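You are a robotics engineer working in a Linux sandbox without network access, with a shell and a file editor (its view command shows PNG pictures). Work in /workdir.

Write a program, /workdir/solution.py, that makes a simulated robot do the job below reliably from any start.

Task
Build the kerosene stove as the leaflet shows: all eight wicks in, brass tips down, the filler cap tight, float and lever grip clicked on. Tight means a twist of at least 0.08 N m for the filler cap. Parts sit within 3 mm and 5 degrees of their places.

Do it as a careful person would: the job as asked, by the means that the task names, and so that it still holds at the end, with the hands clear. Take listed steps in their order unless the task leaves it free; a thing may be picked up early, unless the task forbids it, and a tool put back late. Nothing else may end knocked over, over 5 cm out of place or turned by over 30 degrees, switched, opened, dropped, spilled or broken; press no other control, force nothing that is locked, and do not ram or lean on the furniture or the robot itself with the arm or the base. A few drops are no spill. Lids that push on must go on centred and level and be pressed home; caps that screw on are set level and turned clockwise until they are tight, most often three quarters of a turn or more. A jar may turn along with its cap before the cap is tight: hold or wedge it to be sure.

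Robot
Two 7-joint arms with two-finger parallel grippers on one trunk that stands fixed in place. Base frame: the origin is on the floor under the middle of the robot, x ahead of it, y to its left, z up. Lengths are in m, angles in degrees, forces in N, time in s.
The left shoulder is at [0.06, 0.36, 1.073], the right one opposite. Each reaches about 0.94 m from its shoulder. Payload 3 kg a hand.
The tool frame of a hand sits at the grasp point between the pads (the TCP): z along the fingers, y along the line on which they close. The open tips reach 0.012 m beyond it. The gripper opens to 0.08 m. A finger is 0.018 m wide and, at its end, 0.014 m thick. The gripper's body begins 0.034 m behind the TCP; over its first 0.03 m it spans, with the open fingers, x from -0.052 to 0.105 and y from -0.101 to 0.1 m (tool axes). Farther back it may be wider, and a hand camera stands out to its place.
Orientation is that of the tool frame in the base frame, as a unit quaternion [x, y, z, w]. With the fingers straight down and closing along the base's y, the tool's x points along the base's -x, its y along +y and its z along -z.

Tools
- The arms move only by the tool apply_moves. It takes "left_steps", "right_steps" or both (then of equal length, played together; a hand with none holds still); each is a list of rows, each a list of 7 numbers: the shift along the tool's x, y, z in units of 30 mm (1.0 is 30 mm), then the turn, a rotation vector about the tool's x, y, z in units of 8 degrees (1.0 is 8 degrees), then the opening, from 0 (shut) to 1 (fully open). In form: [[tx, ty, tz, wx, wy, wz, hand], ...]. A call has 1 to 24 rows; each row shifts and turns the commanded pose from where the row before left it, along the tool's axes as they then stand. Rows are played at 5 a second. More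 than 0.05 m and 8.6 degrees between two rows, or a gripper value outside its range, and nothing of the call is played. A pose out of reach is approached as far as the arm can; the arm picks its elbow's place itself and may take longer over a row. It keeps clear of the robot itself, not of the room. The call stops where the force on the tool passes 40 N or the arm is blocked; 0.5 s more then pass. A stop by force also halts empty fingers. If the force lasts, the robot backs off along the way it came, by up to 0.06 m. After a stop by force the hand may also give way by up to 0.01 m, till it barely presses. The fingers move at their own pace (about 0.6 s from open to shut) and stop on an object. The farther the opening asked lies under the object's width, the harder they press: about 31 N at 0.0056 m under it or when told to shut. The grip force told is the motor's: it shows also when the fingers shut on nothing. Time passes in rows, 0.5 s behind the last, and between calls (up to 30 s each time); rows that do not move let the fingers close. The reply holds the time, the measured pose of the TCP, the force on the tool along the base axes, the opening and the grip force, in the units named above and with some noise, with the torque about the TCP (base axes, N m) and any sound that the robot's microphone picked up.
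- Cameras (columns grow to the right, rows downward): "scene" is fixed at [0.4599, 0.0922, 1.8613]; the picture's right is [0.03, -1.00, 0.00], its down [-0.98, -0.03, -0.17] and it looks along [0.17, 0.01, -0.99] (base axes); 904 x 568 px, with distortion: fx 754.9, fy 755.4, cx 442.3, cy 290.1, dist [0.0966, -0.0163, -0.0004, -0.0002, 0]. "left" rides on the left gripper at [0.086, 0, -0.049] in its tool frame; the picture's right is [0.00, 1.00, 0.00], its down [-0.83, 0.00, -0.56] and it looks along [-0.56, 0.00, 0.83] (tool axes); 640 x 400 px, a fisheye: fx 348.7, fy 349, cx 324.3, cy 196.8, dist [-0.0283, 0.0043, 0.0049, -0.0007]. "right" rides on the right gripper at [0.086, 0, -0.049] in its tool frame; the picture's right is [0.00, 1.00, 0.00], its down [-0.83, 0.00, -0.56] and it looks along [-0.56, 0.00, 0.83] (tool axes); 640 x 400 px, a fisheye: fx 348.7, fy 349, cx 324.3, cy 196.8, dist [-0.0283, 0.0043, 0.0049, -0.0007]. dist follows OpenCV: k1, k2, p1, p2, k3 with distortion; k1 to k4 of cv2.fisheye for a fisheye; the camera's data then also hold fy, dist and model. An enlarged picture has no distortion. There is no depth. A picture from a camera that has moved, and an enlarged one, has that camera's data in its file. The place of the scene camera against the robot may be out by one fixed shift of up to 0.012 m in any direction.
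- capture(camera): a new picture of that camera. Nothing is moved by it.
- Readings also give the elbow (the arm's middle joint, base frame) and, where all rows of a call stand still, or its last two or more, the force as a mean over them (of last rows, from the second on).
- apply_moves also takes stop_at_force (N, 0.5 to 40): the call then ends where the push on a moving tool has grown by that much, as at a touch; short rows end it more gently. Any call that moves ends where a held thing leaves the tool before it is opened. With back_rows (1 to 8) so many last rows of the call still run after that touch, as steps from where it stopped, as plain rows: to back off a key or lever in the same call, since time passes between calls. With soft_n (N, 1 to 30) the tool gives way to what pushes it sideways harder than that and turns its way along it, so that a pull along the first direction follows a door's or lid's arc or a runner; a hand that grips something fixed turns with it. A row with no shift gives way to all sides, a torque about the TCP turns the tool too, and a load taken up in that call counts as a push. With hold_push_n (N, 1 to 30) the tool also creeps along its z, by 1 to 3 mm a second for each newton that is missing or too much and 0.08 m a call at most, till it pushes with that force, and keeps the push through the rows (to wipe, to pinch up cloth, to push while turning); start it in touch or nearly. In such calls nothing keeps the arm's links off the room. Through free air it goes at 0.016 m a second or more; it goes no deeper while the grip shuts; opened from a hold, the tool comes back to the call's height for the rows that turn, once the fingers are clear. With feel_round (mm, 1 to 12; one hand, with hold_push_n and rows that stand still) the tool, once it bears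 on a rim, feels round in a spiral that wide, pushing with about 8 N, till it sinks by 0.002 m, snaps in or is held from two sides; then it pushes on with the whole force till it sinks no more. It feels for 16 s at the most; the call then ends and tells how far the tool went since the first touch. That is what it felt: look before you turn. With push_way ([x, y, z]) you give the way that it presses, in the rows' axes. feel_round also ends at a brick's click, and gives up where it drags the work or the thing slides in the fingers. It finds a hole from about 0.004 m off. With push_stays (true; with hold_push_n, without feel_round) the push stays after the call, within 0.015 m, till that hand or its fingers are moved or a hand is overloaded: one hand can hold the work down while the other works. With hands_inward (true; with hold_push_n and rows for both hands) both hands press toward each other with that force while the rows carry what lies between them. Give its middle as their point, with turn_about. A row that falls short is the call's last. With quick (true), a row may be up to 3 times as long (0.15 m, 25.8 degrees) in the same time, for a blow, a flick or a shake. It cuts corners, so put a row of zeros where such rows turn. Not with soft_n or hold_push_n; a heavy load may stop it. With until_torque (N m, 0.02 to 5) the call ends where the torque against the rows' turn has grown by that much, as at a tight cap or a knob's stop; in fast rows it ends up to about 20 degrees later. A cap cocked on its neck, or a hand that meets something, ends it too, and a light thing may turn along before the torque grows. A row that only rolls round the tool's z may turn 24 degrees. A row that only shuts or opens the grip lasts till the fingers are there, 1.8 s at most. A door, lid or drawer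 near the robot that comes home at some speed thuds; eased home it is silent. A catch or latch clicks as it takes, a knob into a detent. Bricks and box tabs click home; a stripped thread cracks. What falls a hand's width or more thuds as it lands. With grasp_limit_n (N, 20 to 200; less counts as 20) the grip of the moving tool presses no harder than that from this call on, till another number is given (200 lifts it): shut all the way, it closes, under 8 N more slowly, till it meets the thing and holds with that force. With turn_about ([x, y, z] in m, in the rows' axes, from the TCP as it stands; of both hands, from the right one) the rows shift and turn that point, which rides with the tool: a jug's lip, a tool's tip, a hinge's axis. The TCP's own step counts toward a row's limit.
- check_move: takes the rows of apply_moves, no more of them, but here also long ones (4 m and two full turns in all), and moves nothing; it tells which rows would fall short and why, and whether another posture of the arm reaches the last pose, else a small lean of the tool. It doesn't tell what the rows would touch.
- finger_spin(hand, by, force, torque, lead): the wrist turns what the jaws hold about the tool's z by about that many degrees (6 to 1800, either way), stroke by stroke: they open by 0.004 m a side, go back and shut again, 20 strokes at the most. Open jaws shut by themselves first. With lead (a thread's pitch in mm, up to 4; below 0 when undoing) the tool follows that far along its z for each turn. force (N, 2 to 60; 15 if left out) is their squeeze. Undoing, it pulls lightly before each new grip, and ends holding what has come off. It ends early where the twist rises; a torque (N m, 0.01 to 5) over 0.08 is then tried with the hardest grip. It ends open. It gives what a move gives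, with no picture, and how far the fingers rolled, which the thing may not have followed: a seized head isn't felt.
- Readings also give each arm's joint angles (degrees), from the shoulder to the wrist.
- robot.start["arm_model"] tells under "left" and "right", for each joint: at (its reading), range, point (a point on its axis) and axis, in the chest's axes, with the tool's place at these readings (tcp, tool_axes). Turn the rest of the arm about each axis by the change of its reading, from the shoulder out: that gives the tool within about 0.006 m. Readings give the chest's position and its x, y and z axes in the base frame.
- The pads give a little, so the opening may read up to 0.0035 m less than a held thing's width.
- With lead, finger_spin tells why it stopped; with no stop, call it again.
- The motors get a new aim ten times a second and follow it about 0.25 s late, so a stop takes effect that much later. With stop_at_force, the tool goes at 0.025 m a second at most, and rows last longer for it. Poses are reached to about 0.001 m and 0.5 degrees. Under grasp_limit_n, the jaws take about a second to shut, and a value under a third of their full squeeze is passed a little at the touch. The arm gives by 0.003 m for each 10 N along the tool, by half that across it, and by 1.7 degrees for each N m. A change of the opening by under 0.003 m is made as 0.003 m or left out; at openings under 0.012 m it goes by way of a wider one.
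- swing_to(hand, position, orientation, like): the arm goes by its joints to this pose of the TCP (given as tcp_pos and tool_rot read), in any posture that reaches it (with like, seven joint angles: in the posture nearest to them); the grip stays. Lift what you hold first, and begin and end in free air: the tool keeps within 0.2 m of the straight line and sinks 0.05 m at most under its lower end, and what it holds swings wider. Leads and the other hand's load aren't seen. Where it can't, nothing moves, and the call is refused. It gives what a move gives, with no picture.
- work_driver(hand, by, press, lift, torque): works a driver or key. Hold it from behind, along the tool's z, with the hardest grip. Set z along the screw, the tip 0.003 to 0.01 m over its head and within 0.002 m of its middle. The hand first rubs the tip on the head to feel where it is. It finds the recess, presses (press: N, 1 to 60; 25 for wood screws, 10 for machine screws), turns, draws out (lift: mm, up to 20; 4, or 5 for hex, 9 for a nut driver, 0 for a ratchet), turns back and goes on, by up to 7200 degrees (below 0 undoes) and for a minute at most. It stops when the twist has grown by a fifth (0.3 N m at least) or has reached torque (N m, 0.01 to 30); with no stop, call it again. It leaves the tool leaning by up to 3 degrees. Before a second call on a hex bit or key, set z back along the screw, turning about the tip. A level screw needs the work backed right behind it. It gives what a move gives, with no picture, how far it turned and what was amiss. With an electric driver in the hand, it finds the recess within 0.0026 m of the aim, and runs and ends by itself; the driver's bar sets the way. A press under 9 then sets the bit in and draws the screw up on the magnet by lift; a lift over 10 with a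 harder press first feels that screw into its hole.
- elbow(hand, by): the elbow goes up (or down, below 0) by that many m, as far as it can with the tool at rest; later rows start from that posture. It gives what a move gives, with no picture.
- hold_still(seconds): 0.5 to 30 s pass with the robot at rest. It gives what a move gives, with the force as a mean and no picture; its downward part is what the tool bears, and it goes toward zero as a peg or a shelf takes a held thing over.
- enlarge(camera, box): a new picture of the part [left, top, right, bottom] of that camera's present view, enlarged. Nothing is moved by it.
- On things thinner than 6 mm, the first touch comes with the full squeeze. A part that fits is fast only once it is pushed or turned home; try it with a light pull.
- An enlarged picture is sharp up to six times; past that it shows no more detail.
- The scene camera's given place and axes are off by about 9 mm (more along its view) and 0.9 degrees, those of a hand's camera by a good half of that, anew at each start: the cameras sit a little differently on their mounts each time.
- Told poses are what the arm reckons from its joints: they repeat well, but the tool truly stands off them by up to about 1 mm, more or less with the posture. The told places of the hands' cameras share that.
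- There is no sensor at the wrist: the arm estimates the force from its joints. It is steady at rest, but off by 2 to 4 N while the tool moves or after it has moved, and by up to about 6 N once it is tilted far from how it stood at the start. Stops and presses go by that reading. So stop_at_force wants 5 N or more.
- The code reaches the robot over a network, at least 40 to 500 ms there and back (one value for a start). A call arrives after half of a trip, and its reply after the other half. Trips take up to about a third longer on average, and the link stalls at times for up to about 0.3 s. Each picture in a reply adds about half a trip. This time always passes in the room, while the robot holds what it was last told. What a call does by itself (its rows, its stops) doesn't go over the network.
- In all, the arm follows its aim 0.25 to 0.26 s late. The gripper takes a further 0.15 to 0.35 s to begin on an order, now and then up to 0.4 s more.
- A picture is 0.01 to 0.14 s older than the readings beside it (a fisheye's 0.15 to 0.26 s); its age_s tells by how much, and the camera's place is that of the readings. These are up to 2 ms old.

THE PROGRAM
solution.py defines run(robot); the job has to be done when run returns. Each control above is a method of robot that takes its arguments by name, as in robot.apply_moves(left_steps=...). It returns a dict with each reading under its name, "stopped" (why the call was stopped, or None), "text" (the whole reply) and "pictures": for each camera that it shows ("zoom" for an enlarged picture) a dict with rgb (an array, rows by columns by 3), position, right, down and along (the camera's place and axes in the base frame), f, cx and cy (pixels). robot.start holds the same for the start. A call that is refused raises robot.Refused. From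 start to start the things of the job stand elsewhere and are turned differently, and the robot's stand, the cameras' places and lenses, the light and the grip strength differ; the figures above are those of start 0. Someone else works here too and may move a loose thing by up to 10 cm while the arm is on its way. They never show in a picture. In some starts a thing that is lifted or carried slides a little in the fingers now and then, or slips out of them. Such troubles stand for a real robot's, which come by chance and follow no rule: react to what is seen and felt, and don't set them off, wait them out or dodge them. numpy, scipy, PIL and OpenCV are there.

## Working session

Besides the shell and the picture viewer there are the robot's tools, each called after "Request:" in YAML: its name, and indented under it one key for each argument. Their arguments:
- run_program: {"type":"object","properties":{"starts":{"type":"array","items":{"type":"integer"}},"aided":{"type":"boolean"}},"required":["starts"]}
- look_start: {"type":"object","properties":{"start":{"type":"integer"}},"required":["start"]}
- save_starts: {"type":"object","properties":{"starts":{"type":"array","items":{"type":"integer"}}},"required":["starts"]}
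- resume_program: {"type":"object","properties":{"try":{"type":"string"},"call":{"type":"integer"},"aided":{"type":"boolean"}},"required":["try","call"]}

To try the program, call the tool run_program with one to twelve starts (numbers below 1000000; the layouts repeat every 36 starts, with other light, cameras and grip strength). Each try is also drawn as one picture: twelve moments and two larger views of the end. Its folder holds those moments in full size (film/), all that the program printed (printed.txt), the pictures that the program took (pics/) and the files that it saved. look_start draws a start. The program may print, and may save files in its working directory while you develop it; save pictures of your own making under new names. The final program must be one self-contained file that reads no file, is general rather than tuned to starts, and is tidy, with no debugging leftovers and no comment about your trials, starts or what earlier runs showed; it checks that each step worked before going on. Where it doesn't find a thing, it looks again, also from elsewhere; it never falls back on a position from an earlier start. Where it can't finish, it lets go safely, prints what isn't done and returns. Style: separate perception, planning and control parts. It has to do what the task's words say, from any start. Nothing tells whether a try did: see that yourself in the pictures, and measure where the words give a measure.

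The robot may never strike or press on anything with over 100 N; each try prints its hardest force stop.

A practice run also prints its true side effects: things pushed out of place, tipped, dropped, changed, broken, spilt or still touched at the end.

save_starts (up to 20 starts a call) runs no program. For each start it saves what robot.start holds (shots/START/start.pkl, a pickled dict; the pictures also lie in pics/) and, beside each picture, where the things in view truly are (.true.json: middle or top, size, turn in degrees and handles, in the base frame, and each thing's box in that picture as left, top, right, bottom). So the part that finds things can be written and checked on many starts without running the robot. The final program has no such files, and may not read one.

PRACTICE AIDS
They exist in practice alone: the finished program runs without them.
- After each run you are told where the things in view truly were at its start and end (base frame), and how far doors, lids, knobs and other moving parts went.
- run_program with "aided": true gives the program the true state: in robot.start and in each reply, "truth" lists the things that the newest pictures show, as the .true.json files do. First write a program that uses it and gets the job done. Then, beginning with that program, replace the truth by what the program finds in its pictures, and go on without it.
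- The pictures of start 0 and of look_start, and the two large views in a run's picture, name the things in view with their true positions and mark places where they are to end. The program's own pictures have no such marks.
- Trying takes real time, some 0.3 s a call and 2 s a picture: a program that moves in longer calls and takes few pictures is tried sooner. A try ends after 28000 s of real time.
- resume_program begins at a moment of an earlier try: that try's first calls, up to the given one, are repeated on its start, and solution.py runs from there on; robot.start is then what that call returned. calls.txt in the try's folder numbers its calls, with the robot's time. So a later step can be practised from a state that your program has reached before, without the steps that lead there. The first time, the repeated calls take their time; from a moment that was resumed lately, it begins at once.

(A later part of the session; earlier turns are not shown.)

Request:
run_program:
  starts: [1016,1019,1023,1024,1026,1029,1034,1037,1041,1042]
  aided: true

```text
start 1016: the program ran to its end; ended at 1160 s after 920 calls; force stops 0; side effects: none; picture: runs/032_start1016/film.png
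truly, at the start (base frame, m): stove wick middle [0.621, 0.232, 0.797], turned -90.0 degrees; stove wick middle [0.659, 0.232, 0.797], turned -90.0 degrees; stove wick middle [0.621, 0.194, 0.797], turned -90.0 degrees; stove wick middle [0.659, 0.194, 0.797], turned -90.0 degrees; stove wick middle [0.621, 0.156, 0.797], turned -90.0 degrees; stove wick middle [0.659, 0.156, 0.797], turned -90.0 degrees; stove wick middle [0.621, 0.118, 0.797], turned -90.0 degrees; stove wick middle [0.659, 0.118, 0.797], turned -90.0 degrees; inner sleeve middle [0.613, -0.24, 0.796], turned 84.0 degrees; outer sleeve middle [0.82, -0.22, 0.794], turned -90.0 degrees; heat jacket middle [0.777, -0.431, 0.792], turned -142.0 degrees; flame plate middle [0.589, -0.366, 0.761], turned -67.0 degrees; pot stand middle [0.776, 0.319, 0.821], turned -5.0 degrees; filler cap middle [0.64, 0.271, 0.758], turned -69.0 degrees; oil float middle [0.64, -0.11, 0.765], turned -90.0 degrees; lever grip middle [0.581, -0.12, 0.762], turned 102.0 degrees
truly, at the end (base frame, m): stove wick middle [0.75, -0.012, 0.805], turned -41.0 degrees; stove wick middle [0.828, -0.046, 0.805], turned -112.0 degrees; stove wick middle [0.774, 0.01, 0.805], turned -102.0 degrees; stove wick middle [0.804, -0.068, 0.805], turned -102.0 degrees; stove wick middle [0.806, 0.01, 0.805], turned -141.0 degrees; stove wick middle [0.772, -0.067, 0.805], turned -91.0 degrees; stove wick middle [0.828, -0.013, 0.805], turned -82.0 degrees; stove wick middle [0.75, -0.044, 0.805], turned -92.0 degrees; inner sleeve middle [0.789, -0.029, 0.868], turned 143.0 degrees; outer sleeve middle [0.788, -0.028, 0.859], turned -90.0 degrees; heat jacket middle [0.789, -0.029, 0.85], turned -96.0 degrees; flame plate middle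 [0.789, -0.029, 0.917], turned 82.0 degrees; pot stand middle [0.789, -0.029, 0.873], turned -91.0 degrees; filler cap middle [0.705, -0.027, 0.811], turned 36.0 degrees; oil float middle [0.829, -0.102, 0.819], turned -131.0 degrees; lever grip middle [0.848, 0.069, 0.82], turned 104.0 degrees
The stove is built.
cpu 157 MB 215

start 1019: the program ran to its end; ended at 1233 s after 939 calls; force stops 0; side effects: none; picture: runs/032_start1019/film.png
truly, at the start (base frame, m): stove wick middle [0.471, 0.282, 0.797], turned -90.0 degrees; stove wick middle [0.509, 0.282, 0.797], turned -90.0 degrees; stove wick middle [0.471, 0.244, 0.797], turned -90.0 degrees; stove wick middle [0.509, 0.244, 0.797], turned -90.0 degrees; stove wick middle [0.471, 0.206, 0.797], turned -90.0 degrees; stove wick middle [0.509, 0.206, 0.797], turned -90.0 degrees; stove wick middle [0.471, 0.168, 0.797], turned -90.0 degrees; stove wick middle [0.509, 0.168, 0.797], turned -90.0 degrees; inner sleeve middle [0.54, -0.143, 0.796], turned -124.0 degrees; outer sleeve middle [0.67, -0.17, 0.794], turned -90.0 degrees; heat jacket middle [0.66, -0.33, 0.792], turned -90.0 degrees; flame plate middle [0.481, -0.339, 0.761], turned -111.0 degrees; pot stand middle [0.653, 0.285, 0.821], turned -90.0 degrees; filler cap middle [0.527, 0.348, 0.758], turned 102.0 degrees; oil float middle [0.505, 0.12, 0.762], turned 38.0 degrees; lever grip middle [0.448, -0.179, 0.762], turned -125.0 degrees
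truly, at the end (base frame, m): stove wick middle [0.601, 0.037, 0.805], turned -141.0 degrees; stove wick middle [0.677, 0.004, 0.805], turned -110.0 degrees; stove wick middle [0.623, 0.06, 0.805], turned -121.0 degrees; stove wick middle [0.654, -0.018, 0.805], turned -101.0 degrees; stove wick middle [0.656, 0.06, 0.805], turned -120.0 degrees; stove wick middle [0.622, -0.017, 0.805], turned -91.0 degrees; stove wick middle [0.678, 0.037, 0.805], turned -91.0 degrees; stove wick middle [0.6, 0.005, 0.805], turned -91.0 degrees; inner sleeve middle [0.638, 0.02, 0.868], turned -85.0 degrees; outer sleeve middle [0.64, 0.021, 0.859], turned -70.0 degrees; heat jacket middle [0.64, 0.021, 0.85], turned -61.0 degrees; flame plate middle [0.638, 0.02, 0.917], turned -32.0 degrees; pot stand middle [0.639, 0.021, 0.873], turned -91.0 degrees; filler cap middle [0.555, 0.022, 0.811], turned -178.0 degrees; oil float middle [0.68, -0.052, 0.819], turned -62.0 degrees; lever grip middle [0.697, 0.119, 0.82], turned -46.0 degrees
The stove is built.
cpu 180 MB 218

start 1023: the program ran to its end; ended at 1804 s after 1069 calls; force stops 0; side effects: none; picture: runs/032_start1023/film.png
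truly, at the start (base frame, m): stove wick middle [0.571, 0.182, 0.797], turned -90.0 degrees; stove wick middle [0.609, 0.182, 0.797], turned -90.0 degrees; stove wick middle [0.571, 0.144, 0.797], turned -90.0 degrees; stove wick middle [0.609, 0.144, 0.797], turned -90.0 degrees; stove wick middle [0.571, 0.106, 0.797], turned -90.0 degrees; stove wick middle [0.609, 0.106, 0.797], turned -90.0 degrees; stove wick middle [0.571, 0.068, 0.797], turned -90.0 degrees; stove wick middle [0.609, 0.068, 0.797], turned -90.0 degrees; inner sleeve middle [0.517, -0.188, 0.796], turned 165.0 degrees; outer sleeve middle [0.789, -0.255, 0.794], turned -6.0 degrees; heat jacket middle [0.73, -0.402, 0.792], turned -95.0 degrees; flame plate middle [0.544, -0.415, 0.761], turned 35.0 degrees; pot stand middle [0.752, 0.2, 0.821], turned 31.0 degrees; filler cap middle [0.542, -0.037, 0.758], turned 136.0 degrees; oil float middle [0.607, 0.013, 0.762], turned -25.0 degrees; lever grip middle [0.524, 0.033, 0.762], turned 104.0 degrees
truly, at the end (base frame, m): stove wick middle [0.701, -0.063, 0.805], turned -93.0 degrees; stove wick middle [0.778, -0.096, 0.805], turned -101.0 degrees; stove wick middle [0.724, -0.04, 0.805], turned -124.0 degrees; stove wick middle [0.755, -0.119, 0.805], turned -100.0 degrees; stove wick middle [0.755, -0.041, 0.805], turned -90.0 degrees; stove wick middle [0.723, -0.118, 0.805], turned -90.0 degrees; stove wick middle [0.778, -0.064, 0.805], turned -71.0 degrees; stove wick middle [0.7, -0.095, 0.805], turned -91.0 degrees; inner sleeve middle [0.74, -0.08, 0.868], turned -135.0 degrees; outer sleeve middle [0.739, -0.08, 0.859], turned 5.0 degrees; heat jacket middle [0.739, -0.079, 0.85], turned -115.0 degrees; flame plate middle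 [0.74, -0.079, 0.917], turned 119.0 degrees; pot stand middle [0.739, -0.079, 0.873], turned 29.0 degrees; filler cap middle [0.655, -0.079, 0.811], turned 157.0 degrees; oil float middle [0.781, -0.153, 0.819], turned -160.0 degrees; lever grip middle [0.797, 0.018, 0.82], turned -17.0 degrees
Planning anew: the float has shifted
Taking stock: the float is not where it was left
The stove is built.
cpu 241 MB 218

start 1024: the program ran to its end; ended at 1953 s after 1081 calls; force stops 0; side effects: none; picture: runs/032_start1024/film.png
truly, at the start (base frame, m): stove wick middle [0.521, 0.182, 0.797], turned -90.0 degrees; stove wick middle [0.559, 0.182, 0.797], turned -90.0 degrees; stove wick middle [0.521, 0.144, 0.797], turned -90.0 degrees; stove wick middle [0.559, 0.144, 0.797], turned -90.0 degrees; stove wick middle [0.521, 0.106, 0.797], turned -90.0 degrees; stove wick middle [0.559, 0.106, 0.797], turned -90.0 degrees; stove wick middle [0.521, 0.068, 0.797], turned -90.0 degrees; stove wick middle [0.559, 0.068, 0.797], turned -90.0 degrees; inner sleeve middle [0.483, -0.085, 0.796], turned 36.0 degrees; outer sleeve middle [0.72, -0.27, 0.794], turned -90.0 degrees; heat jacket middle [0.694, -0.478, 0.792], turned -82.0 degrees; flame plate middle [0.503, -0.363, 0.761], turned 57.0 degrees; pot stand middle [0.723, 0.256, 0.821], turned -120.0 degrees; filler cap middle [0.487, -0.272, 0.758], turned -69.0 degrees; oil float middle [0.54, -0.16, 0.765], turned -90.0 degrees; lever grip middle [0.662, 0.07, 0.762], turned 98.0 degrees
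truly, at the end (base frame, m): stove wick middle [0.652, -0.064, 0.805], turned -90.0 degrees; stove wick middle [0.729, -0.097, 0.805], turned -140.0 degrees; stove wick middle [0.675, -0.042, 0.805], turned -90.0 degrees; stove wick middle [0.707, -0.119, 0.805], turned -91.0 degrees; stove wick middle [0.706, -0.042, 0.805], turned -92.0 degrees; stove wick middle [0.675, -0.119, 0.805], turned -90.0 degrees; stove wick middle [0.729, -0.065, 0.805], turned -80.0 degrees; stove wick middle [0.652, -0.097, 0.805], turned -88.0 degrees; inner sleeve middle [0.691, -0.08, 0.868], turned -14.0 degrees; outer sleeve middle [0.69, -0.081, 0.859], turned 61.0 degrees; heat jacket middle [0.691, -0.081, 0.85], turned -20.0 degrees; flame plate middle [0.691, -0.08, 0.917], turned 27.0 degrees; pot stand middle [0.69, -0.081, 0.873], turned 150.0 degrees; filler cap middle [0.607, -0.081, 0.811], turned -143.0 degrees; oil float middle [0.733, -0.153, 0.819], turned 105.0 degrees; lever grip middle [0.748, 0.018, 0.82], turned 108.0 degrees
Taking stock: the float is no longer where it was
The stove is built.
cpu 214 MB 215

start 1026: the program ran to its end; ended at 1198 s after 882 calls; force stops 0; side effects: none; picture: runs/032_start1026/film.png
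truly, at the start (base frame, m): stove wick middle [0.571, 0.132, 0.797], turned -90.0 degrees; stove wick middle [0.609, 0.132, 0.797], turned -90.0 degrees; stove wick middle [0.571, 0.094, 0.797], turned -90.0 degrees; stove wick middle [0.609, 0.094, 0.797], turned -90.0 degrees; stove wick middle [0.571, 0.056, 0.797], turned -90.0 degrees; stove wick middle [0.609, 0.056, 0.797], turned -90.0 degrees; stove wick middle [0.571, 0.018, 0.797], turned -90.0 degrees; stove wick middle [0.609, 0.018, 0.797], turned -90.0 degrees; inner sleeve middle [0.669, -0.324, 0.796], turned -89.0 degrees; outer sleeve middle [0.77, -0.32, 0.794], turned -90.0 degrees; heat jacket middle [0.76, -0.48, 0.792], turned -90.0 degrees; flame plate middle [0.604, -0.443, 0.761], turned -160.0 degrees; pot stand middle [0.753, 0.135, 0.821], turned -90.0 degrees; filler cap middle [0.553, -0.257, 0.758], turned -98.0 degrees; oil float middle [0.59, -0.21, 0.765], turned -90.0 degrees; lever grip middle [0.496, -0.028, 0.751], turned 90.0 degrees
truly, at the end (base frame, m): stove wick middle [0.701, -0.114, 0.805], turned -131.0 degrees; stove wick middle [0.779, -0.146, 0.805], turned -139.0 degrees; stove wick middle [0.724, -0.091, 0.805], turned -119.0 degrees; stove wick middle [0.757, -0.169, 0.805], turned -119.0 degrees; stove wick middle [0.756, -0.092, 0.805], turned -118.0 degrees; stove wick middle [0.724, -0.169, 0.805], turned -117.0 degrees; stove wick middle [0.778, -0.114, 0.805], turned -119.0 degrees; stove wick middle [0.702, -0.147, 0.805], turned -116.0 degrees; inner sleeve middle [0.74, -0.131, 0.868], turned -99.0 degrees; outer sleeve middle [0.739, -0.131, 0.859], turned -79.0 degrees; heat jacket middle [0.74, -0.13, 0.85], turned -40.0 degrees; flame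 plate middle [0.741, -0.131, 0.917], turned -165.0 degrees; pot stand middle [0.74, -0.13, 0.873], turned -89.0 degrees; filler cap middle [0.656, -0.131, 0.811], turned -80.0 degrees; oil float middle [0.783, -0.203, 0.819], turned -133.0 degrees; lever grip middle [0.797, -0.031, 0.82], turned -178.0 degrees
The stove is built.
cpu 164 MB 216

start 1029: the program ran to its end; ended at 1557 s after 1056 calls; force stops 0; side effects: none; picture: runs/032_start1029/film.png
truly, at the start (base frame, m): stove wick middle [0.621, 0.282, 0.797], turned -90.0 degrees; stove wick middle [0.659, 0.282, 0.797], turned -90.0 degrees; stove wick middle [0.621, 0.244, 0.797], turned -90.0 degrees; stove wick middle [0.659, 0.244, 0.797], turned -90.0 degrees; stove wick middle [0.621, 0.206, 0.797], turned -90.0 degrees; stove wick middle [0.659, 0.206, 0.797], turned -90.0 degrees; stove wick middle [0.621, 0.168, 0.797], turned -90.0 degrees; stove wick middle [0.659, 0.168, 0.797], turned -90.0 degrees; inner sleeve middle [0.577, -0.216, 0.796], turned 80.0 degrees; outer sleeve middle [0.848, -0.189, 0.794], turned -173.0 degrees; heat jacket middle [0.806, -0.381, 0.792], turned 40.0 degrees; flame plate middle [0.631, -0.321, 0.761], turned -68.0 degrees; pot stand middle [0.776, 0.354, 0.821], turned -83.0 degrees; filler cap middle [0.807, 0.206, 0.758], turned -83.0 degrees; oil float middle [0.644, -0.07, 0.762], turned -53.0 degrees; lever grip middle [0.731, -0.113, 0.762], turned -13.0 degrees
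truly, at the end (base frame, m): stove wick middle [0.751, 0.037, 0.805], turned -59.0 degrees; stove wick middle [0.828, 0.004, 0.805], turned -159.0 degrees; stove wick middle [0.774, 0.059, 0.805], turned -41.0 degrees; stove wick middle [0.805, -0.018, 0.805], turned 90.0 degrees; stove wick middle [0.806, 0.06, 0.805], turned -140.0 degrees; stove wick middle [0.773, -0.018, 0.805], turned -73.0 degrees; stove wick middle [0.828, 0.036, 0.805], turned 169.0 degrees; stove wick middle [0.751, 0.005, 0.805], turned -60.0 degrees; inner sleeve middle [0.789, 0.02, 0.868], turned 110.0 degrees; outer sleeve middle [0.788, 0.021, 0.859], turned -162.0 degrees; heat jacket middle [0.789, 0.019, 0.85], turned 38.0 degrees; flame plate middle [0.789, 0.02, 0.917], turned -162.0 degrees; pot stand middle [0.789, 0.021, 0.873], turned -90.0 degrees; filler cap middle [0.705, 0.021, 0.811], turned -16.0 degrees; oil float middle [0.831, -0.053, 0.819], turned -110.0 degrees; lever grip middle [0.847, 0.119, 0.82], turned -106.0 degrees
Taking stock: the outer sleeve has slipped out of the fingers
Taking stock: the outer sleeve is no longer where it was
Taking stock: the heat jacket has slipped out of the fingers
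The stove is built.
cpu 202 MB 218

start 1034: the program ran to its end; ended at 1280 s after 907 calls; force stops 0; side effects: none; picture: runs/032_start1034/film.png
truly, at the start (base frame, m): stove wick middle [0.471, 0.132, 0.797], turned -90.0 degrees; stove wick middle [0.509, 0.132, 0.797], turned -90.0 degrees; stove wick middle [0.471, 0.094, 0.797], turned -90.0 degrees; stove wick middle [0.509, 0.094, 0.797], turned -90.0 degrees; stove wick middle [0.471, 0.056, 0.797], turned -90.0 degrees; stove wick middle [0.509, 0.056, 0.797], turned -90.0 degrees; stove wick middle [0.471, 0.018, 0.797], turned -90.0 degrees; stove wick middle [0.509, 0.018, 0.797], turned -90.0 degrees; inner sleeve middle [0.477, -0.293, 0.796], turned -23.0 degrees; outer sleeve middle [0.672, -0.365, 0.794], turned 35.0 degrees; heat jacket middle [0.656, -0.52, 0.792], turned -1.0 degrees; flame plate middle [0.479, -0.506, 0.761], turned -125.0 degrees; pot stand middle [0.625, 0.195, 0.821], turned -87.0 degrees; filler cap middle [0.407, -0.088, 0.754], turned -74.0 degrees; oil float middle [0.49, -0.21, 0.765], turned -90.0 degrees; lever grip middle [0.541, 0.058, 0.762], turned 10.0 degrees
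truly, at the end (base frame, m): stove wick middle [0.601, -0.113, 0.805], turned -90.0 degrees; stove wick middle [0.679, -0.146, 0.805], turned -90.0 degrees; stove wick middle [0.624, -0.091, 0.805], turned -90.0 degrees; stove wick middle [0.656, -0.169, 0.805], turned -90.0 degrees; stove wick middle [0.656, -0.091, 0.805], turned -91.0 degrees; stove wick middle [0.624, -0.168, 0.805], turned -90.0 degrees; stove wick middle [0.679, -0.114, 0.805], turned -91.0 degrees; stove wick middle [0.601, -0.146, 0.805], turned -90.0 degrees; inner sleeve middle [0.641, -0.13, 0.868], turned -43.0 degrees; outer sleeve middle [0.64, -0.131, 0.859], turned 134.0 degrees; heat jacket middle [0.64, -0.13, 0.85], turned 59.0 degrees; flame plate middle [0.641, -0.13, 0.917], turned -115.0 degrees; pot stand middle [0.64, -0.13, 0.873], turned -90.0 degrees; filler cap middle [0.556, -0.129, 0.811], turned 128.0 degrees; oil float middle [0.682, -0.203, 0.819], turned -149.0 degrees; lever grip middle [0.698, -0.031, 0.82], turned 112.0 degrees
The stove is built.
cpu 186 MB 215

start 1037: the program ran to its end; ended at 1382 s after 994 calls; force stops 0; side effects: none; picture: runs/032_start1037/film.png
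truly, at the start (base frame, m): stove wick middle [0.521, 0.182, 0.797], turned -90.0 degrees; stove wick middle [0.559, 0.182, 0.797], turned -90.0 degrees; stove wick middle [0.521, 0.144, 0.797], turned -90.0 degrees; stove wick middle [0.559, 0.144, 0.797], turned -90.0 degrees; stove wick middle [0.521, 0.106, 0.797], turned -90.0 degrees; stove wick middle [0.559, 0.106, 0.797], turned -90.0 degrees; stove wick middle [0.521, 0.068, 0.797], turned -90.0 degrees; stove wick middle [0.559, 0.068, 0.797], turned -90.0 degrees; inner sleeve middle [0.623, -0.258, 0.796], turned 79.0 degrees; outer sleeve middle [0.759, -0.267, 0.794], turned -3.0 degrees; heat jacket middle [0.651, -0.46, 0.792], turned -92.0 degrees; flame plate middle [0.489, -0.404, 0.761], turned 156.0 degrees; pot stand middle [0.703, 0.185, 0.821], turned -90.0 degrees; filler cap middle [0.49, -0.306, 0.758], turned 29.0 degrees; oil float middle [0.548, -0.155, 0.762], turned 144.0 degrees; lever grip middle [0.523, 0.028, 0.762], turned 17.0 degrees
truly, at the end (base frame, m): stove wick middle [0.651, -0.064, 0.805], turned -102.0 degrees; stove wick middle [0.729, -0.097, 0.805], turned -107.0 degrees; stove wick middle [0.674, -0.041, 0.805], turned -131.0 degrees; stove wick middle [0.705, -0.12, 0.805], turned -100.0 degrees; stove wick middle [0.706, -0.041, 0.805], turned -120.0 degrees; stove wick middle [0.674, -0.119, 0.805], turned -99.0 degrees; stove wick middle [0.728, -0.064, 0.805], turned -89.0 degrees; stove wick middle [0.651, -0.096, 0.805], turned -106.0 degrees; inner sleeve middle [0.69, -0.081, 0.868], turned 69.0 degrees; outer sleeve middle [0.691, -0.081, 0.859], turned -43.0 degrees; heat jacket middle [0.69, -0.079, 0.85], turned -91.0 degrees; flame plate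 middle [0.691, -0.081, 0.917], turned 176.0 degrees; pot stand middle [0.69, -0.08, 0.873], turned -90.0 degrees; filler cap middle [0.606, -0.08, 0.811], turned -36.0 degrees; oil float middle [0.732, -0.153, 0.819], turned -92.0 degrees; lever grip middle [0.747, 0.018, 0.82], turned 27.0 degrees
The stove is built.
cpu 164 MB 217

start 1041: the program ran to its end; ended at 1866 s after 1046 calls; force stops 0; side effects: none; picture: runs/032_start1041/film.png
truly, at the start (base frame, m): stove wick middle [0.371, 0.132, 0.797], turned -90.0 degrees; stove wick middle [0.409, 0.132, 0.797], turned -90.0 degrees; stove wick middle [0.371, 0.094, 0.797], turned -90.0 degrees; stove wick middle [0.409, 0.094, 0.797], turned -90.0 degrees; stove wick middle [0.371, 0.056, 0.797], turned -90.0 degrees; stove wick middle [0.409, 0.056, 0.797], turned -90.0 degrees; stove wick middle [0.371, 0.018, 0.797], turned -90.0 degrees; stove wick middle [0.409, 0.018, 0.797], turned -90.0 degrees; inner sleeve middle [0.318, -0.327, 0.796], turned 60.0 degrees; outer sleeve middle [0.57, -0.32, 0.794], turned -90.0 degrees; heat jacket middle [0.56, -0.48, 0.792], turned -90.0 degrees; flame plate middle [0.402, -0.442, 0.761], turned 156.0 degrees; pot stand middle [0.556, 0.154, 0.821], turned -18.0 degrees; filler cap middle [0.349, -0.033, 0.758], turned 37.0 degrees; oil float middle [0.413, -0.167, 0.762], turned 172.0 degrees; lever grip middle [0.442, 0.01, 0.762], turned -162.0 degrees
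truly, at the end (base frame, m): stove wick middle [0.501, -0.113, 0.805], turned -141.0 degrees; stove wick middle [0.578, -0.146, 0.805], turned -151.0 degrees; stove wick middle [0.524, -0.091, 0.805], turned -131.0 degrees; stove wick middle [0.555, -0.169, 0.805], turned -151.0 degrees; stove wick middle [0.555, -0.091, 0.805], turned -132.0 degrees; stove wick middle [0.523, -0.168, 0.805], turned -141.0 degrees; stove wick middle [0.579, -0.114, 0.805], turned -132.0 degrees; stove wick middle [0.5, -0.144, 0.805], turned -132.0 degrees; inner sleeve middle [0.539, -0.13, 0.868], turned 89.0 degrees; outer sleeve middle [0.54, -0.129, 0.859], turned -51.0 degrees; heat jacket middle [0.539, -0.129, 0.85], turned -80.0 degrees; flame plate middle [0.539, -0.129, 0.917], turned -134.0 degrees; pot stand middle [0.54, -0.13, 0.873], turned -91.0 degrees; filler cap middle [0.456, -0.128, 0.811], turned -45.0 degrees; oil float middle [0.581, -0.203, 0.819], turned -40.0 degrees; lever grip middle [0.598, -0.031, 0.82], turned -159.0 degrees
Planning anew: the wick has shifted
The stove is built.
cpu 240 MB 217

start 1042: the program ran to its end; ended at 1603 s after 975 calls; force stops 0; side effects: none; picture: runs/032_start1042/film.png
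truly, at the start (base frame, m): stove wick middle [0.571, 0.232, 0.797], turned -90.0 degrees; stove wick middle [0.609, 0.232, 0.797], turned -90.0 degrees; stove wick middle [0.571, 0.194, 0.797], turned -90.0 degrees; stove wick middle [0.609, 0.194, 0.797], turned -90.0 degrees; stove wick middle [0.571, 0.156, 0.797], turned -90.0 degrees; stove wick middle [0.609, 0.156, 0.797], turned -90.0 degrees; stove wick middle [0.571, 0.118, 0.797], turned -90.0 degrees; stove wick middle [0.609, 0.118, 0.797], turned -90.0 degrees; inner sleeve middle [0.594, -0.188, 0.796], turned 54.0 degrees; outer sleeve middle [0.77, -0.22, 0.794], turned -90.0 degrees; heat jacket middle [0.757, -0.391, 0.792], turned 53.0 degrees; flame plate middle [0.551, -0.299, 0.761], turned -20.0 degrees; pot stand middle [0.805, 0.306, 0.817], turned 125.0 degrees; filler cap middle [0.676, -0.168, 0.758], turned -149.0 degrees; oil float middle [0.59, -0.11, 0.765], turned -90.0 degrees; lever grip middle [0.753, 0.114, 0.762], turned -177.0 degrees
truly, at the end (base frame, m): stove wick middle [0.7, -0.014, 0.805], turned -132.0 degrees; stove wick middle [0.778, -0.047, 0.805], turned -111.0 degrees; stove wick middle [0.723, 0.008, 0.805], turned -120.0 degrees; stove wick middle [0.756, -0.07, 0.805], turned -90.0 degrees; stove wick middle [0.755, 0.008, 0.805], turned -140.0 degrees; stove wick middle [0.723, -0.07, 0.805], turned -101.0 degrees; stove wick middle [0.779, -0.014, 0.805], turned -120.0 degrees; stove wick middle [0.701, -0.047, 0.805], turned -109.0 degrees; inner sleeve middle [0.74, -0.031, 0.868], turned 54.0 degrees; outer sleeve middle [0.739, -0.03, 0.859], turned -108.0 degrees; heat jacket middle [0.739, -0.031, 0.85], turned 104.0 degrees; flame plate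 middle [0.74, -0.032, 0.917], turned 60.0 degrees; pot stand middle [0.739, -0.03, 0.873], turned 30.0 degrees; filler cap middle [0.656, -0.031, 0.811], turned 155.0 degrees; oil float middle [0.782, -0.103, 0.819], turned -120.0 degrees; lever grip middle [0.796, 0.068, 0.82], turned -162.0 degrees
Taking stock: the hand met something on its way down to the inner sleeve
The stove is built.
cpu 167 MB 218
```

```bash
cd /workdir && ls runs/032_start1042 && for s in 1016 1019 1023 1024 1026 1029 1034 1037 1041 1042; do echo "== $s"; grep -v '^ ' runs/032_start$s/log.txt | grep -E "again|strokes|Taking|Planning" | cut -c1-200; done
```

```text
calls.txt
film
film.png
log.txt
pics
printed.txt
rec.pkl
solution.py
state.pkl
== 1016
SEAT wick 0.62 ('again',) moved [-0.0, -0.8, -30.4] by 0.2 yaw 10.0 [true1: err [0.2, -0.5, -0.7] tilt 0 vs 0.3]
SEAT wick 0.67 ('again',) moved [0.2, -0.5, -31.0] by 0.4 yaw -50.0 [true1: err [0.8, -0.6, -0.8] tilt 0 vs 0.3]
== 1019
== 1023
## Planning anew: the float has shifted
## Taking stock: the float is not where it was left
== 1024
## Taking stock: the float is no longer where it was
== 1026
== 1029
## Taking stock: the outer sleeve has slipped out of the fingers
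## Taking stock: the outer sleeve is no longer where it was
## Taking stock: the heat jacket has slipped out of the fingers
== 1034
== 1037
== 1041
## Planning anew: the wick has shifted
== 1042
## Taking stock: the hand met something on its way down to the inner sleeve
```

```bash
cd /workdir && grep -n -B30 -A12 "met something" runs/032_start1042/log.txt | cut -c1-260 | head -90
```

```text
176-  181 apply r {'stop_at_force': 12} n1 t359.2 [0.7812, -0.1008, 0.8424] yaw-60 tilt27 q[17, 57, 13, 68, -44, 62, -73] F[0.2, -0.5, 0.4] Tz0.23 w0.0188   
177-  182 apply r {'stop_at_force': 12} n3 t360.8 [0.7817, -0.1017, 0.8378] yaw-60 tilt26 q[16, 57, 13, 68, -44, 61, -73] F[0.5, -0.9, 0.4] Tz0.22 w0.0188   
178-  184 apply r  n2 t363.5 [0.7818, -0.1017, 0.8366] yaw-60 tilt27 q[16, 57, 13, 68, -44, 61, -73] F[0.7, -1.2, 2.1] Tz0.27 w0.0188   
179-  185 apply r  n2 t364.8 [0.7817, -0.1015, 0.8365] yaw-61 tilt26 q[16, 57, 13, 68, -44, 61, -72] F[0.4, -1.6, 7.1] Tz0.19 w0.0188   
180-  186 apply r  n2 t366.0 [0.7817, -0.1015, 0.8365] yaw-61 tilt27 q[16, 57, 13, 68, -44, 61, -72] F[0.5, -1.9, 10.0] Tz0.21 w0.0188   
181-  187 apply r  n2 t367.4 [0.7819, -0.1016, 0.8363] yaw-61 tilt27 q[16, 57, 13, 68, -44, 61, -72] F[-1.3, -1.9, 14.9] Tz0.22 w0.0188   
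182-  188 apply r  n2 t368.9 [0.7816, -0.1018, 0.8353] yaw-61 tilt27 q[17, 57, 13, 68, -44, 61, -72] F[-3.8, -3.8, 17.3] Tz0.17 w0.0188  HEARD snap 
183-PRESSED -2.6 [-4.2, -2.9, 17.0] True
184-  189 apply r  n3 t370.5 [0.7815, -0.1018, 0.8354] yaw-61 tilt27 q[17, 57, 13, 68, -44, 61, -72] F[1.8, -0.1, 0.8] Tz0.17 w0.0188   
185-  190 apply r  n1 t372.0 [0.7813, -0.1017, 0.835] yaw-61 tilt27 q[17, 57, 13, 68, -44, 61, -72] F[0.9, -0.1, 0.0] Tz0.16 w0.0308   
186-  191 apply r  n4 t373.7 [0.7807, -0.1017, 0.8659] yaw-61 tilt27 q[16, 54, 13, 69, -43, 62, -73] F[0.7, -1.9, -1.5] Tz-0.02 w0.0308   
187-  193 enlar r {'box': [125, 152, 535, 400]}    
188-TANK tank 0.87 () moved [0.1, 0.2, 0.0] by 0.0 yaw 0.1 
189-  194 enlar r {'box': [253, 226, 407, 380]}    
190-  195 enlar l {'box': [270, 165, 393, 288]}    
191-  196 enlar l {'box': [319, 234, 342, 258]}    
192-  LIKELIEST [0.73]
193-SEAT float 0.73 (2,) moved [-0.2, 0.1, -0.4] by 0.3 yaw 30.1 [true1: err [0.2, 0.5, -0.2] tilt 0 vs 0.2]
194-DONE float [0.02, -0.05, -0.04] 0.19 True
195-MOVE filler cap inner sleeve right 0.6 -140/-0>-170/0 final=False
196-  197 apply r  n1 t383.2 [0.7807, -0.1017, 0.8658] yaw-61 tilt27 q[16, 54, 13, 69, -43, 62, -73] F[0.7, -2.0, -1.6] Tz-0.03 w0.0796   cpu3.3
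197-  199 apply r  n3 t385.2 [0.7806, -0.1016, 0.8781] yaw-61 tilt27 q[16, 53, 13, 69, -43, 63, -74] F[0.5, -1.9, -0.7] Tz0.01 w0.0796   
198-  200 apply r  n12 t388.6 [0.5943, -0.1881, 0.8776] yaw-140 tilt-0 q[0, 20, 18, 125, -10, 36, -16] F[0.8, 1.4, -1.2] Tz0.08 w0.0796   
199-  201 apply r  n3 t390.2 [0.5946, -0.1879, 0.8703] yaw-140 tilt-0 q[0, 21, 17, 125, -10, 36, -15] F[-0.5, 0.7, -0.3] Tz0.22 w0.0796   
200-  203 enlar r {'box': [165, 29, 501, 365]}    
201-CONFIRM inner sleeve 0.88 () moved [0.1, -0.7, 0.0] by 0.0 yaw -0.0 [true1: err [0.5, -0.3, -0.8] tilt 0 vs 0.0]
202-  204 apply r {'stop_at_force': 12} n1 t393.4 [0.5945, -0.1879, 0.8666] yaw-140 tilt0 q[0, 21, 17, 124, -10, 36, -15] F[0.5, -0.9, 0.1] Tz0.17 w0.0796   
203-  205 apply r {'stop_at_force': 12} n3 t395.1 [0.5946, -0.1887, 0.8559] yaw-140 tilt-0 q[1, 22, 17, 125, -11, 34, -15] F[0.0, 0.9, -0.2] Tz0.1 w0.0796   
204-  206 apply r {'stop_at_force': 12} n4 t396.9 [0.5944, -0.189, 0.8483] yaw-140 tilt-0 q[1, 23, 16, 125, -12, 33, -14] F[-1.6, -0.2, -0.4] Tz0.06 w0.0796 STOP stopped in row 4 (right hand): the force on the tool changed by as much as was asked; the commande
205-  207 apply r  n4 t398.6 [0.5949, -0.1888, 0.8715] yaw-140 tilt0 q[1, 20, 17, 125, -10, 36, -15] F[0.3, -0.9, 0.5] Tz-0.09 w0.0796   
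206:## Taking stock: the hand met something on its way down to the inner sleeve
207-  208 apply r {'stop_at_force': 15} n14 t403.9 [0.5945, -0.1881, 0.9799] yaw-140 tilt0 q[-1, 9, 19, 122, -4, 50, -19] F[0.6, -0.7, -0.9] Tz-0.25 w0.0796   
208-  209 apply r  n9 t407.6 [0.4403, -0.4598, 1.0894] yaw-120 tilt-28 q[-9, -31, -15, 149, 24, 60, -94] F[0.5, 1.4, -0.2] Tz-0.03 w0.0796   
209-  211 apply l  n18 t412.7 [0.6558, 0.0906, 1.1095] yaw-0 tilt22 q[3, 8, 24, 110, -18, 45, -143] F[-1.5, -0.3, -1.4] Tz-0.05 w0.08   
210-  213 enlar l {'box': [344, 11, 640, 311]}    
211-  214 enlar l {'box': [154, 0, 487, 324]}    
212-  215 enlar l {'box': [2, 13, 298, 309]}    
213-  217 apply l  n7 t418.7 [0.6564, 0.3272, 1.1108] yaw15 tilt22 q[-8, -3, 12, 123, -10, 40, -154] F[-0.1, 0.7, -0.6] Tz0.04 w0.08   
214-  219 enlar l {'box': [338, 59, 634, 355]}    
215-  220 enlar l {'box': [157, 0, 489, 326]}    
216-  221 apply l  n17 t425.7 [0.4395, 0.4607, 1.0891] yaw120 tilt-28 q[-24, -30, -2, 148, 31, 63, -100] F[-1.9, -0.4, -1.4] Tz0.15 w0.08   
217-  223 apply r  n17 t431.1 [0.6564, -0.1473, 1.1097] yaw-15 tilt22 q[14, 5, 9, 112, -19, 47, -132] F[0.3, 0.3, -1.2] Tz0.07 w0.0796   
218-  225 enlar r {'box': [348, 0, 640, 268]}    
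```

```bash
cd /workdir && sed -n '204p' runs/032_start1042/log.txt; grep -n "MOVE\|CONFIRM" runs/032_start1042/log.txt | sed -n 1,20p | cut -c1-200; grep -n " 206 " runs/032_start1042/calls.txt | head -3; for s in 1016 1019 1023 1024 1026 1029 1034 1037 1041 1042; do echo "== $s"; grep -E "^STROKES" runs/032_start$s/log.txt | tail -2| cut -c1-170; done; ls runs/032_start1042/pics | sed -n 1,80p | tr '\n' ' '
```

```text
  206 apply r {'stop_at_force': 12} n4 t396.9 [0.5944, -0.189, 0.8483] yaw-140 tilt-0 q[1, 23, 16, 125, -12, 33, -14] F[-1.6, -0.2, -0.4] Tz0.06 w0.0796 STOP stopped in row 4 (right hand): the force on the tool changed by as much as was asked; the commanded pose now lies on the row's line, as far along as t  
103:MOVE lever grip lever grip left 2.8 105/-10>120/-10 final=True
109:CONFIRM lever grip 0.84 () moved [0.1, -0.3, 0.0] by 0.0 yaw 0.0 [true1: err [0.3, -0.7, -0.3] tilt 0 vs 0.0]
149:MOVE float float right 5.0 -30/27>-60/27 final=True
157:CONFIRM float 0.8 () moved [-0.1, 0.0, -0.0] by 0.0 yaw 0.0 [true1: err [0.1, -0.2, 0.2] tilt 0 vs 0.3]
195:MOVE filler cap inner sleeve right 0.6 -140/-0>-170/0 final=False
201:CONFIRM inner sleeve 0.88 () moved [0.1, -0.7, 0.0] by 0.0 yaw -0.0 [true1: err [0.5, -0.3, -0.8] tilt 0 vs 0.0]
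240:MOVE filler cap outer sleeve right 0.5 -50/-0>-50/-0 final=False
245:CONFIRM outer sleeve 0.84 () moved [0.4, 1.1, 0.0] by 0.0 yaw -0.0 [true1: err [0.6, 0.6, -0.3] tilt 0 vs 0.0]
271:MOVE filler cap inner sleeve left 0.7 -30/0>30/0 final=False
277:CONFIRM inner sleeve 0.82 () moved [-0.4, 0.1, 0.0] by 0.0 yaw -0.0 [true1: err [0.0, -0.2, -0.8] tilt 0 vs 0.0]
303:MOVE filler cap filler cap right 1.8 -105/-10>-160/-10 final=True
310:CONFIRM filler cap 0.84 () moved [0.5, 1.9, 0.0] by 0.0 yaw 0.0 [true1: err [0.4, 1.4, -0.8] tilt 0 vs 0.0]
546:MOVE wick wick right 1.9 150/0>120/0 final=True
552:CONFIRM wick 0.78 () moved [0.2, 0.9, 0.0] by 0.0 yaw 0.0 [true1: err [0.2, -0.2, -1.0] tilt 0 vs 0.0]
583:MOVE wick wick left 0.8 40/-0>-10/-0 final=True
591:CONFIRM wick 0.65 () moved [0.1, 0.5, 0.0] by 0.0 yaw 0.0 [true1: err [0.0, -0.6, -1.0] tilt 0 vs 0.0]
622:MOVE wick wick right 0.4 50/-0>20/-0 final=True
629:CONFIRM wick 0.72 () moved [0.0, 0.5, 0.0] by 0.0 yaw 0.0 [true1: err [-0.0, -0.5, -1.0] tilt 0 vs 0.0]
660:MOVE wick wick left 0.4 20/-0>-20/-0 final=True
667:CONFIRM wick 0.73 () moved [0.1, 0.6, 0.0] by 0.0 yaw 0.0 [true1: err [-0.1, -0.5, -1.0] tilt 0 vs 0.0]
== 1016
STROKES 720 [-0.37, 0.02, -0.03] 0.67 0.01 [-0.03, -0.06, -0.1]
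STROKES 900 [-0.36, -0.01, 0.0] 0.64 0.2 [0.12, 0.12, 0.1]
== 1019
STROKES 720 [-0.34, -0.11, 0.38] 0.76 0.02 [0.1, 0.18, 0.2]
STROKES 900 [-0.29, 0.17, 0.3] 1.01 0.19 [0.34, 0.32, 0.41]
== 1023
STROKES 720 [0.33, -0.18, -0.35] 0.54 0.04 [0.03, -0.03, 0.04]
STROKES 900 [0.4, 0.12, -0.47] 0.5 0.22 [0.19, 0.2, 0.19]
== 1024
STROKES 900 [-0.24, 0.02, 0.12] 1.11 0.09 [0.02, -0.03, 0.01]
STROKES 1080 [-0.18, 0.08, -0.07] 1.12 0.18 [0.03, 0.07, 0.08]
== 1026
STROKES 720 [0.61, -0.38, -0.95] 0.21 -0.03 [0.02, 0.02, -0.03]
STROKES 900 [0.63, -0.51, -0.98] 0.15 0.16 [0.21, 0.18, 0.19]
== 1029
STROKES 720 [-0.07, -0.03, 0.02] 0.79 0.05 [0.15, 0.16, 0.11]
STROKES 900 [-0.23, 0.08, 0.1] 0.87 0.19 [0.3, 0.26, 0.3]
== 1034
STROKES 720 [-0.34, 0.06, -0.07] 0.71 0.02 [0.12, 0.09, 0.13]
STROKES 900 [-0.33, 0.06, -0.12] 0.66 0.2 [0.31, 0.28, 0.31]
== 1037
STROKES 1080 [-0.24, 0.06, -0.36] 0.84 0.06 [0.05, 0.02, 0.09]
STROKES 1260 [-0.31, -0.01, -0.26] 0.82 0.04 [0.03, 0.05, 0.02]
== 1041
STROKES 900 [-0.13, 0.2, 0.42] 0.65 0.12 [0.17, 0.12, 0.17]
STROKES 1080 [-0.12, 0.15, 0.32] 0.83 0.18 [0.25, 0.21, 0.21]
== 1042
STROKES 720 [-0.21, -0.13, 0.17] 0.67 -0.04 [0.02, 0.01, 0.0]
STROKES 900 [-0.15, -0.2, 0.08] 0.6 0.13 [0.16, 0.17, 0.18]
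000_left.json 000_left.png 000_right.json 000_right.png 000_scene.json 000_scene.png 007_zoom.json 007_zoom.png 008_zoom.json 008_zoom.png 015_zoom.json 015_zoom.png 016_zoom.json 016_zoom.png 021_zoom.json 021_zoom.png 026_zoom.json 026_zoom.png 034_zoom.json 034_zoom.png 035_zoom.json 035_zoom.png 040_zoom.json 040_zoom.png 045_zoom.json 045_zoom.png 050_zoom.json 050_zoom.png 051_zoom.json 051_zoom.png 052_zoom.json 052_zoom.png 057_zoom.json 057_zoom.png 058_zoom.json 058_zoom.png 066_zoom.json 066_zoom.png 067_zoom.json 067_zoom.png 068_zoom.json 068_zoom.png 073_zoom.json 073_zoom.png 074_zoom.json 074_zoom.png 081_zoom.json 081_zoom.png 090_zoom.json 090_zoom.png 097_zoom.json 097_zoom.png 1006_zoom.json 1006_zoom.png 1018_zoom.json 1018_zoom.png 1019_zoom.json 1019_zoom.png 1021_zoom.json 1021_zoom.png 1022_zoom.json 1022_zoom.png 1030_zoom.json 1030_zoom.png 1031_zoom.json 1031_zoom.png 1032_zoom.json 1032_zoom.png 1033_zoom.json 1033_zoom.png 104_zoom.json 104_zoom.png 113_zoom.json 113_zoom.png 117_zoom.json 117_zoom.png 122_zoom.json 122_zoom.png 128_zoom.json 128_zoom.png 
```

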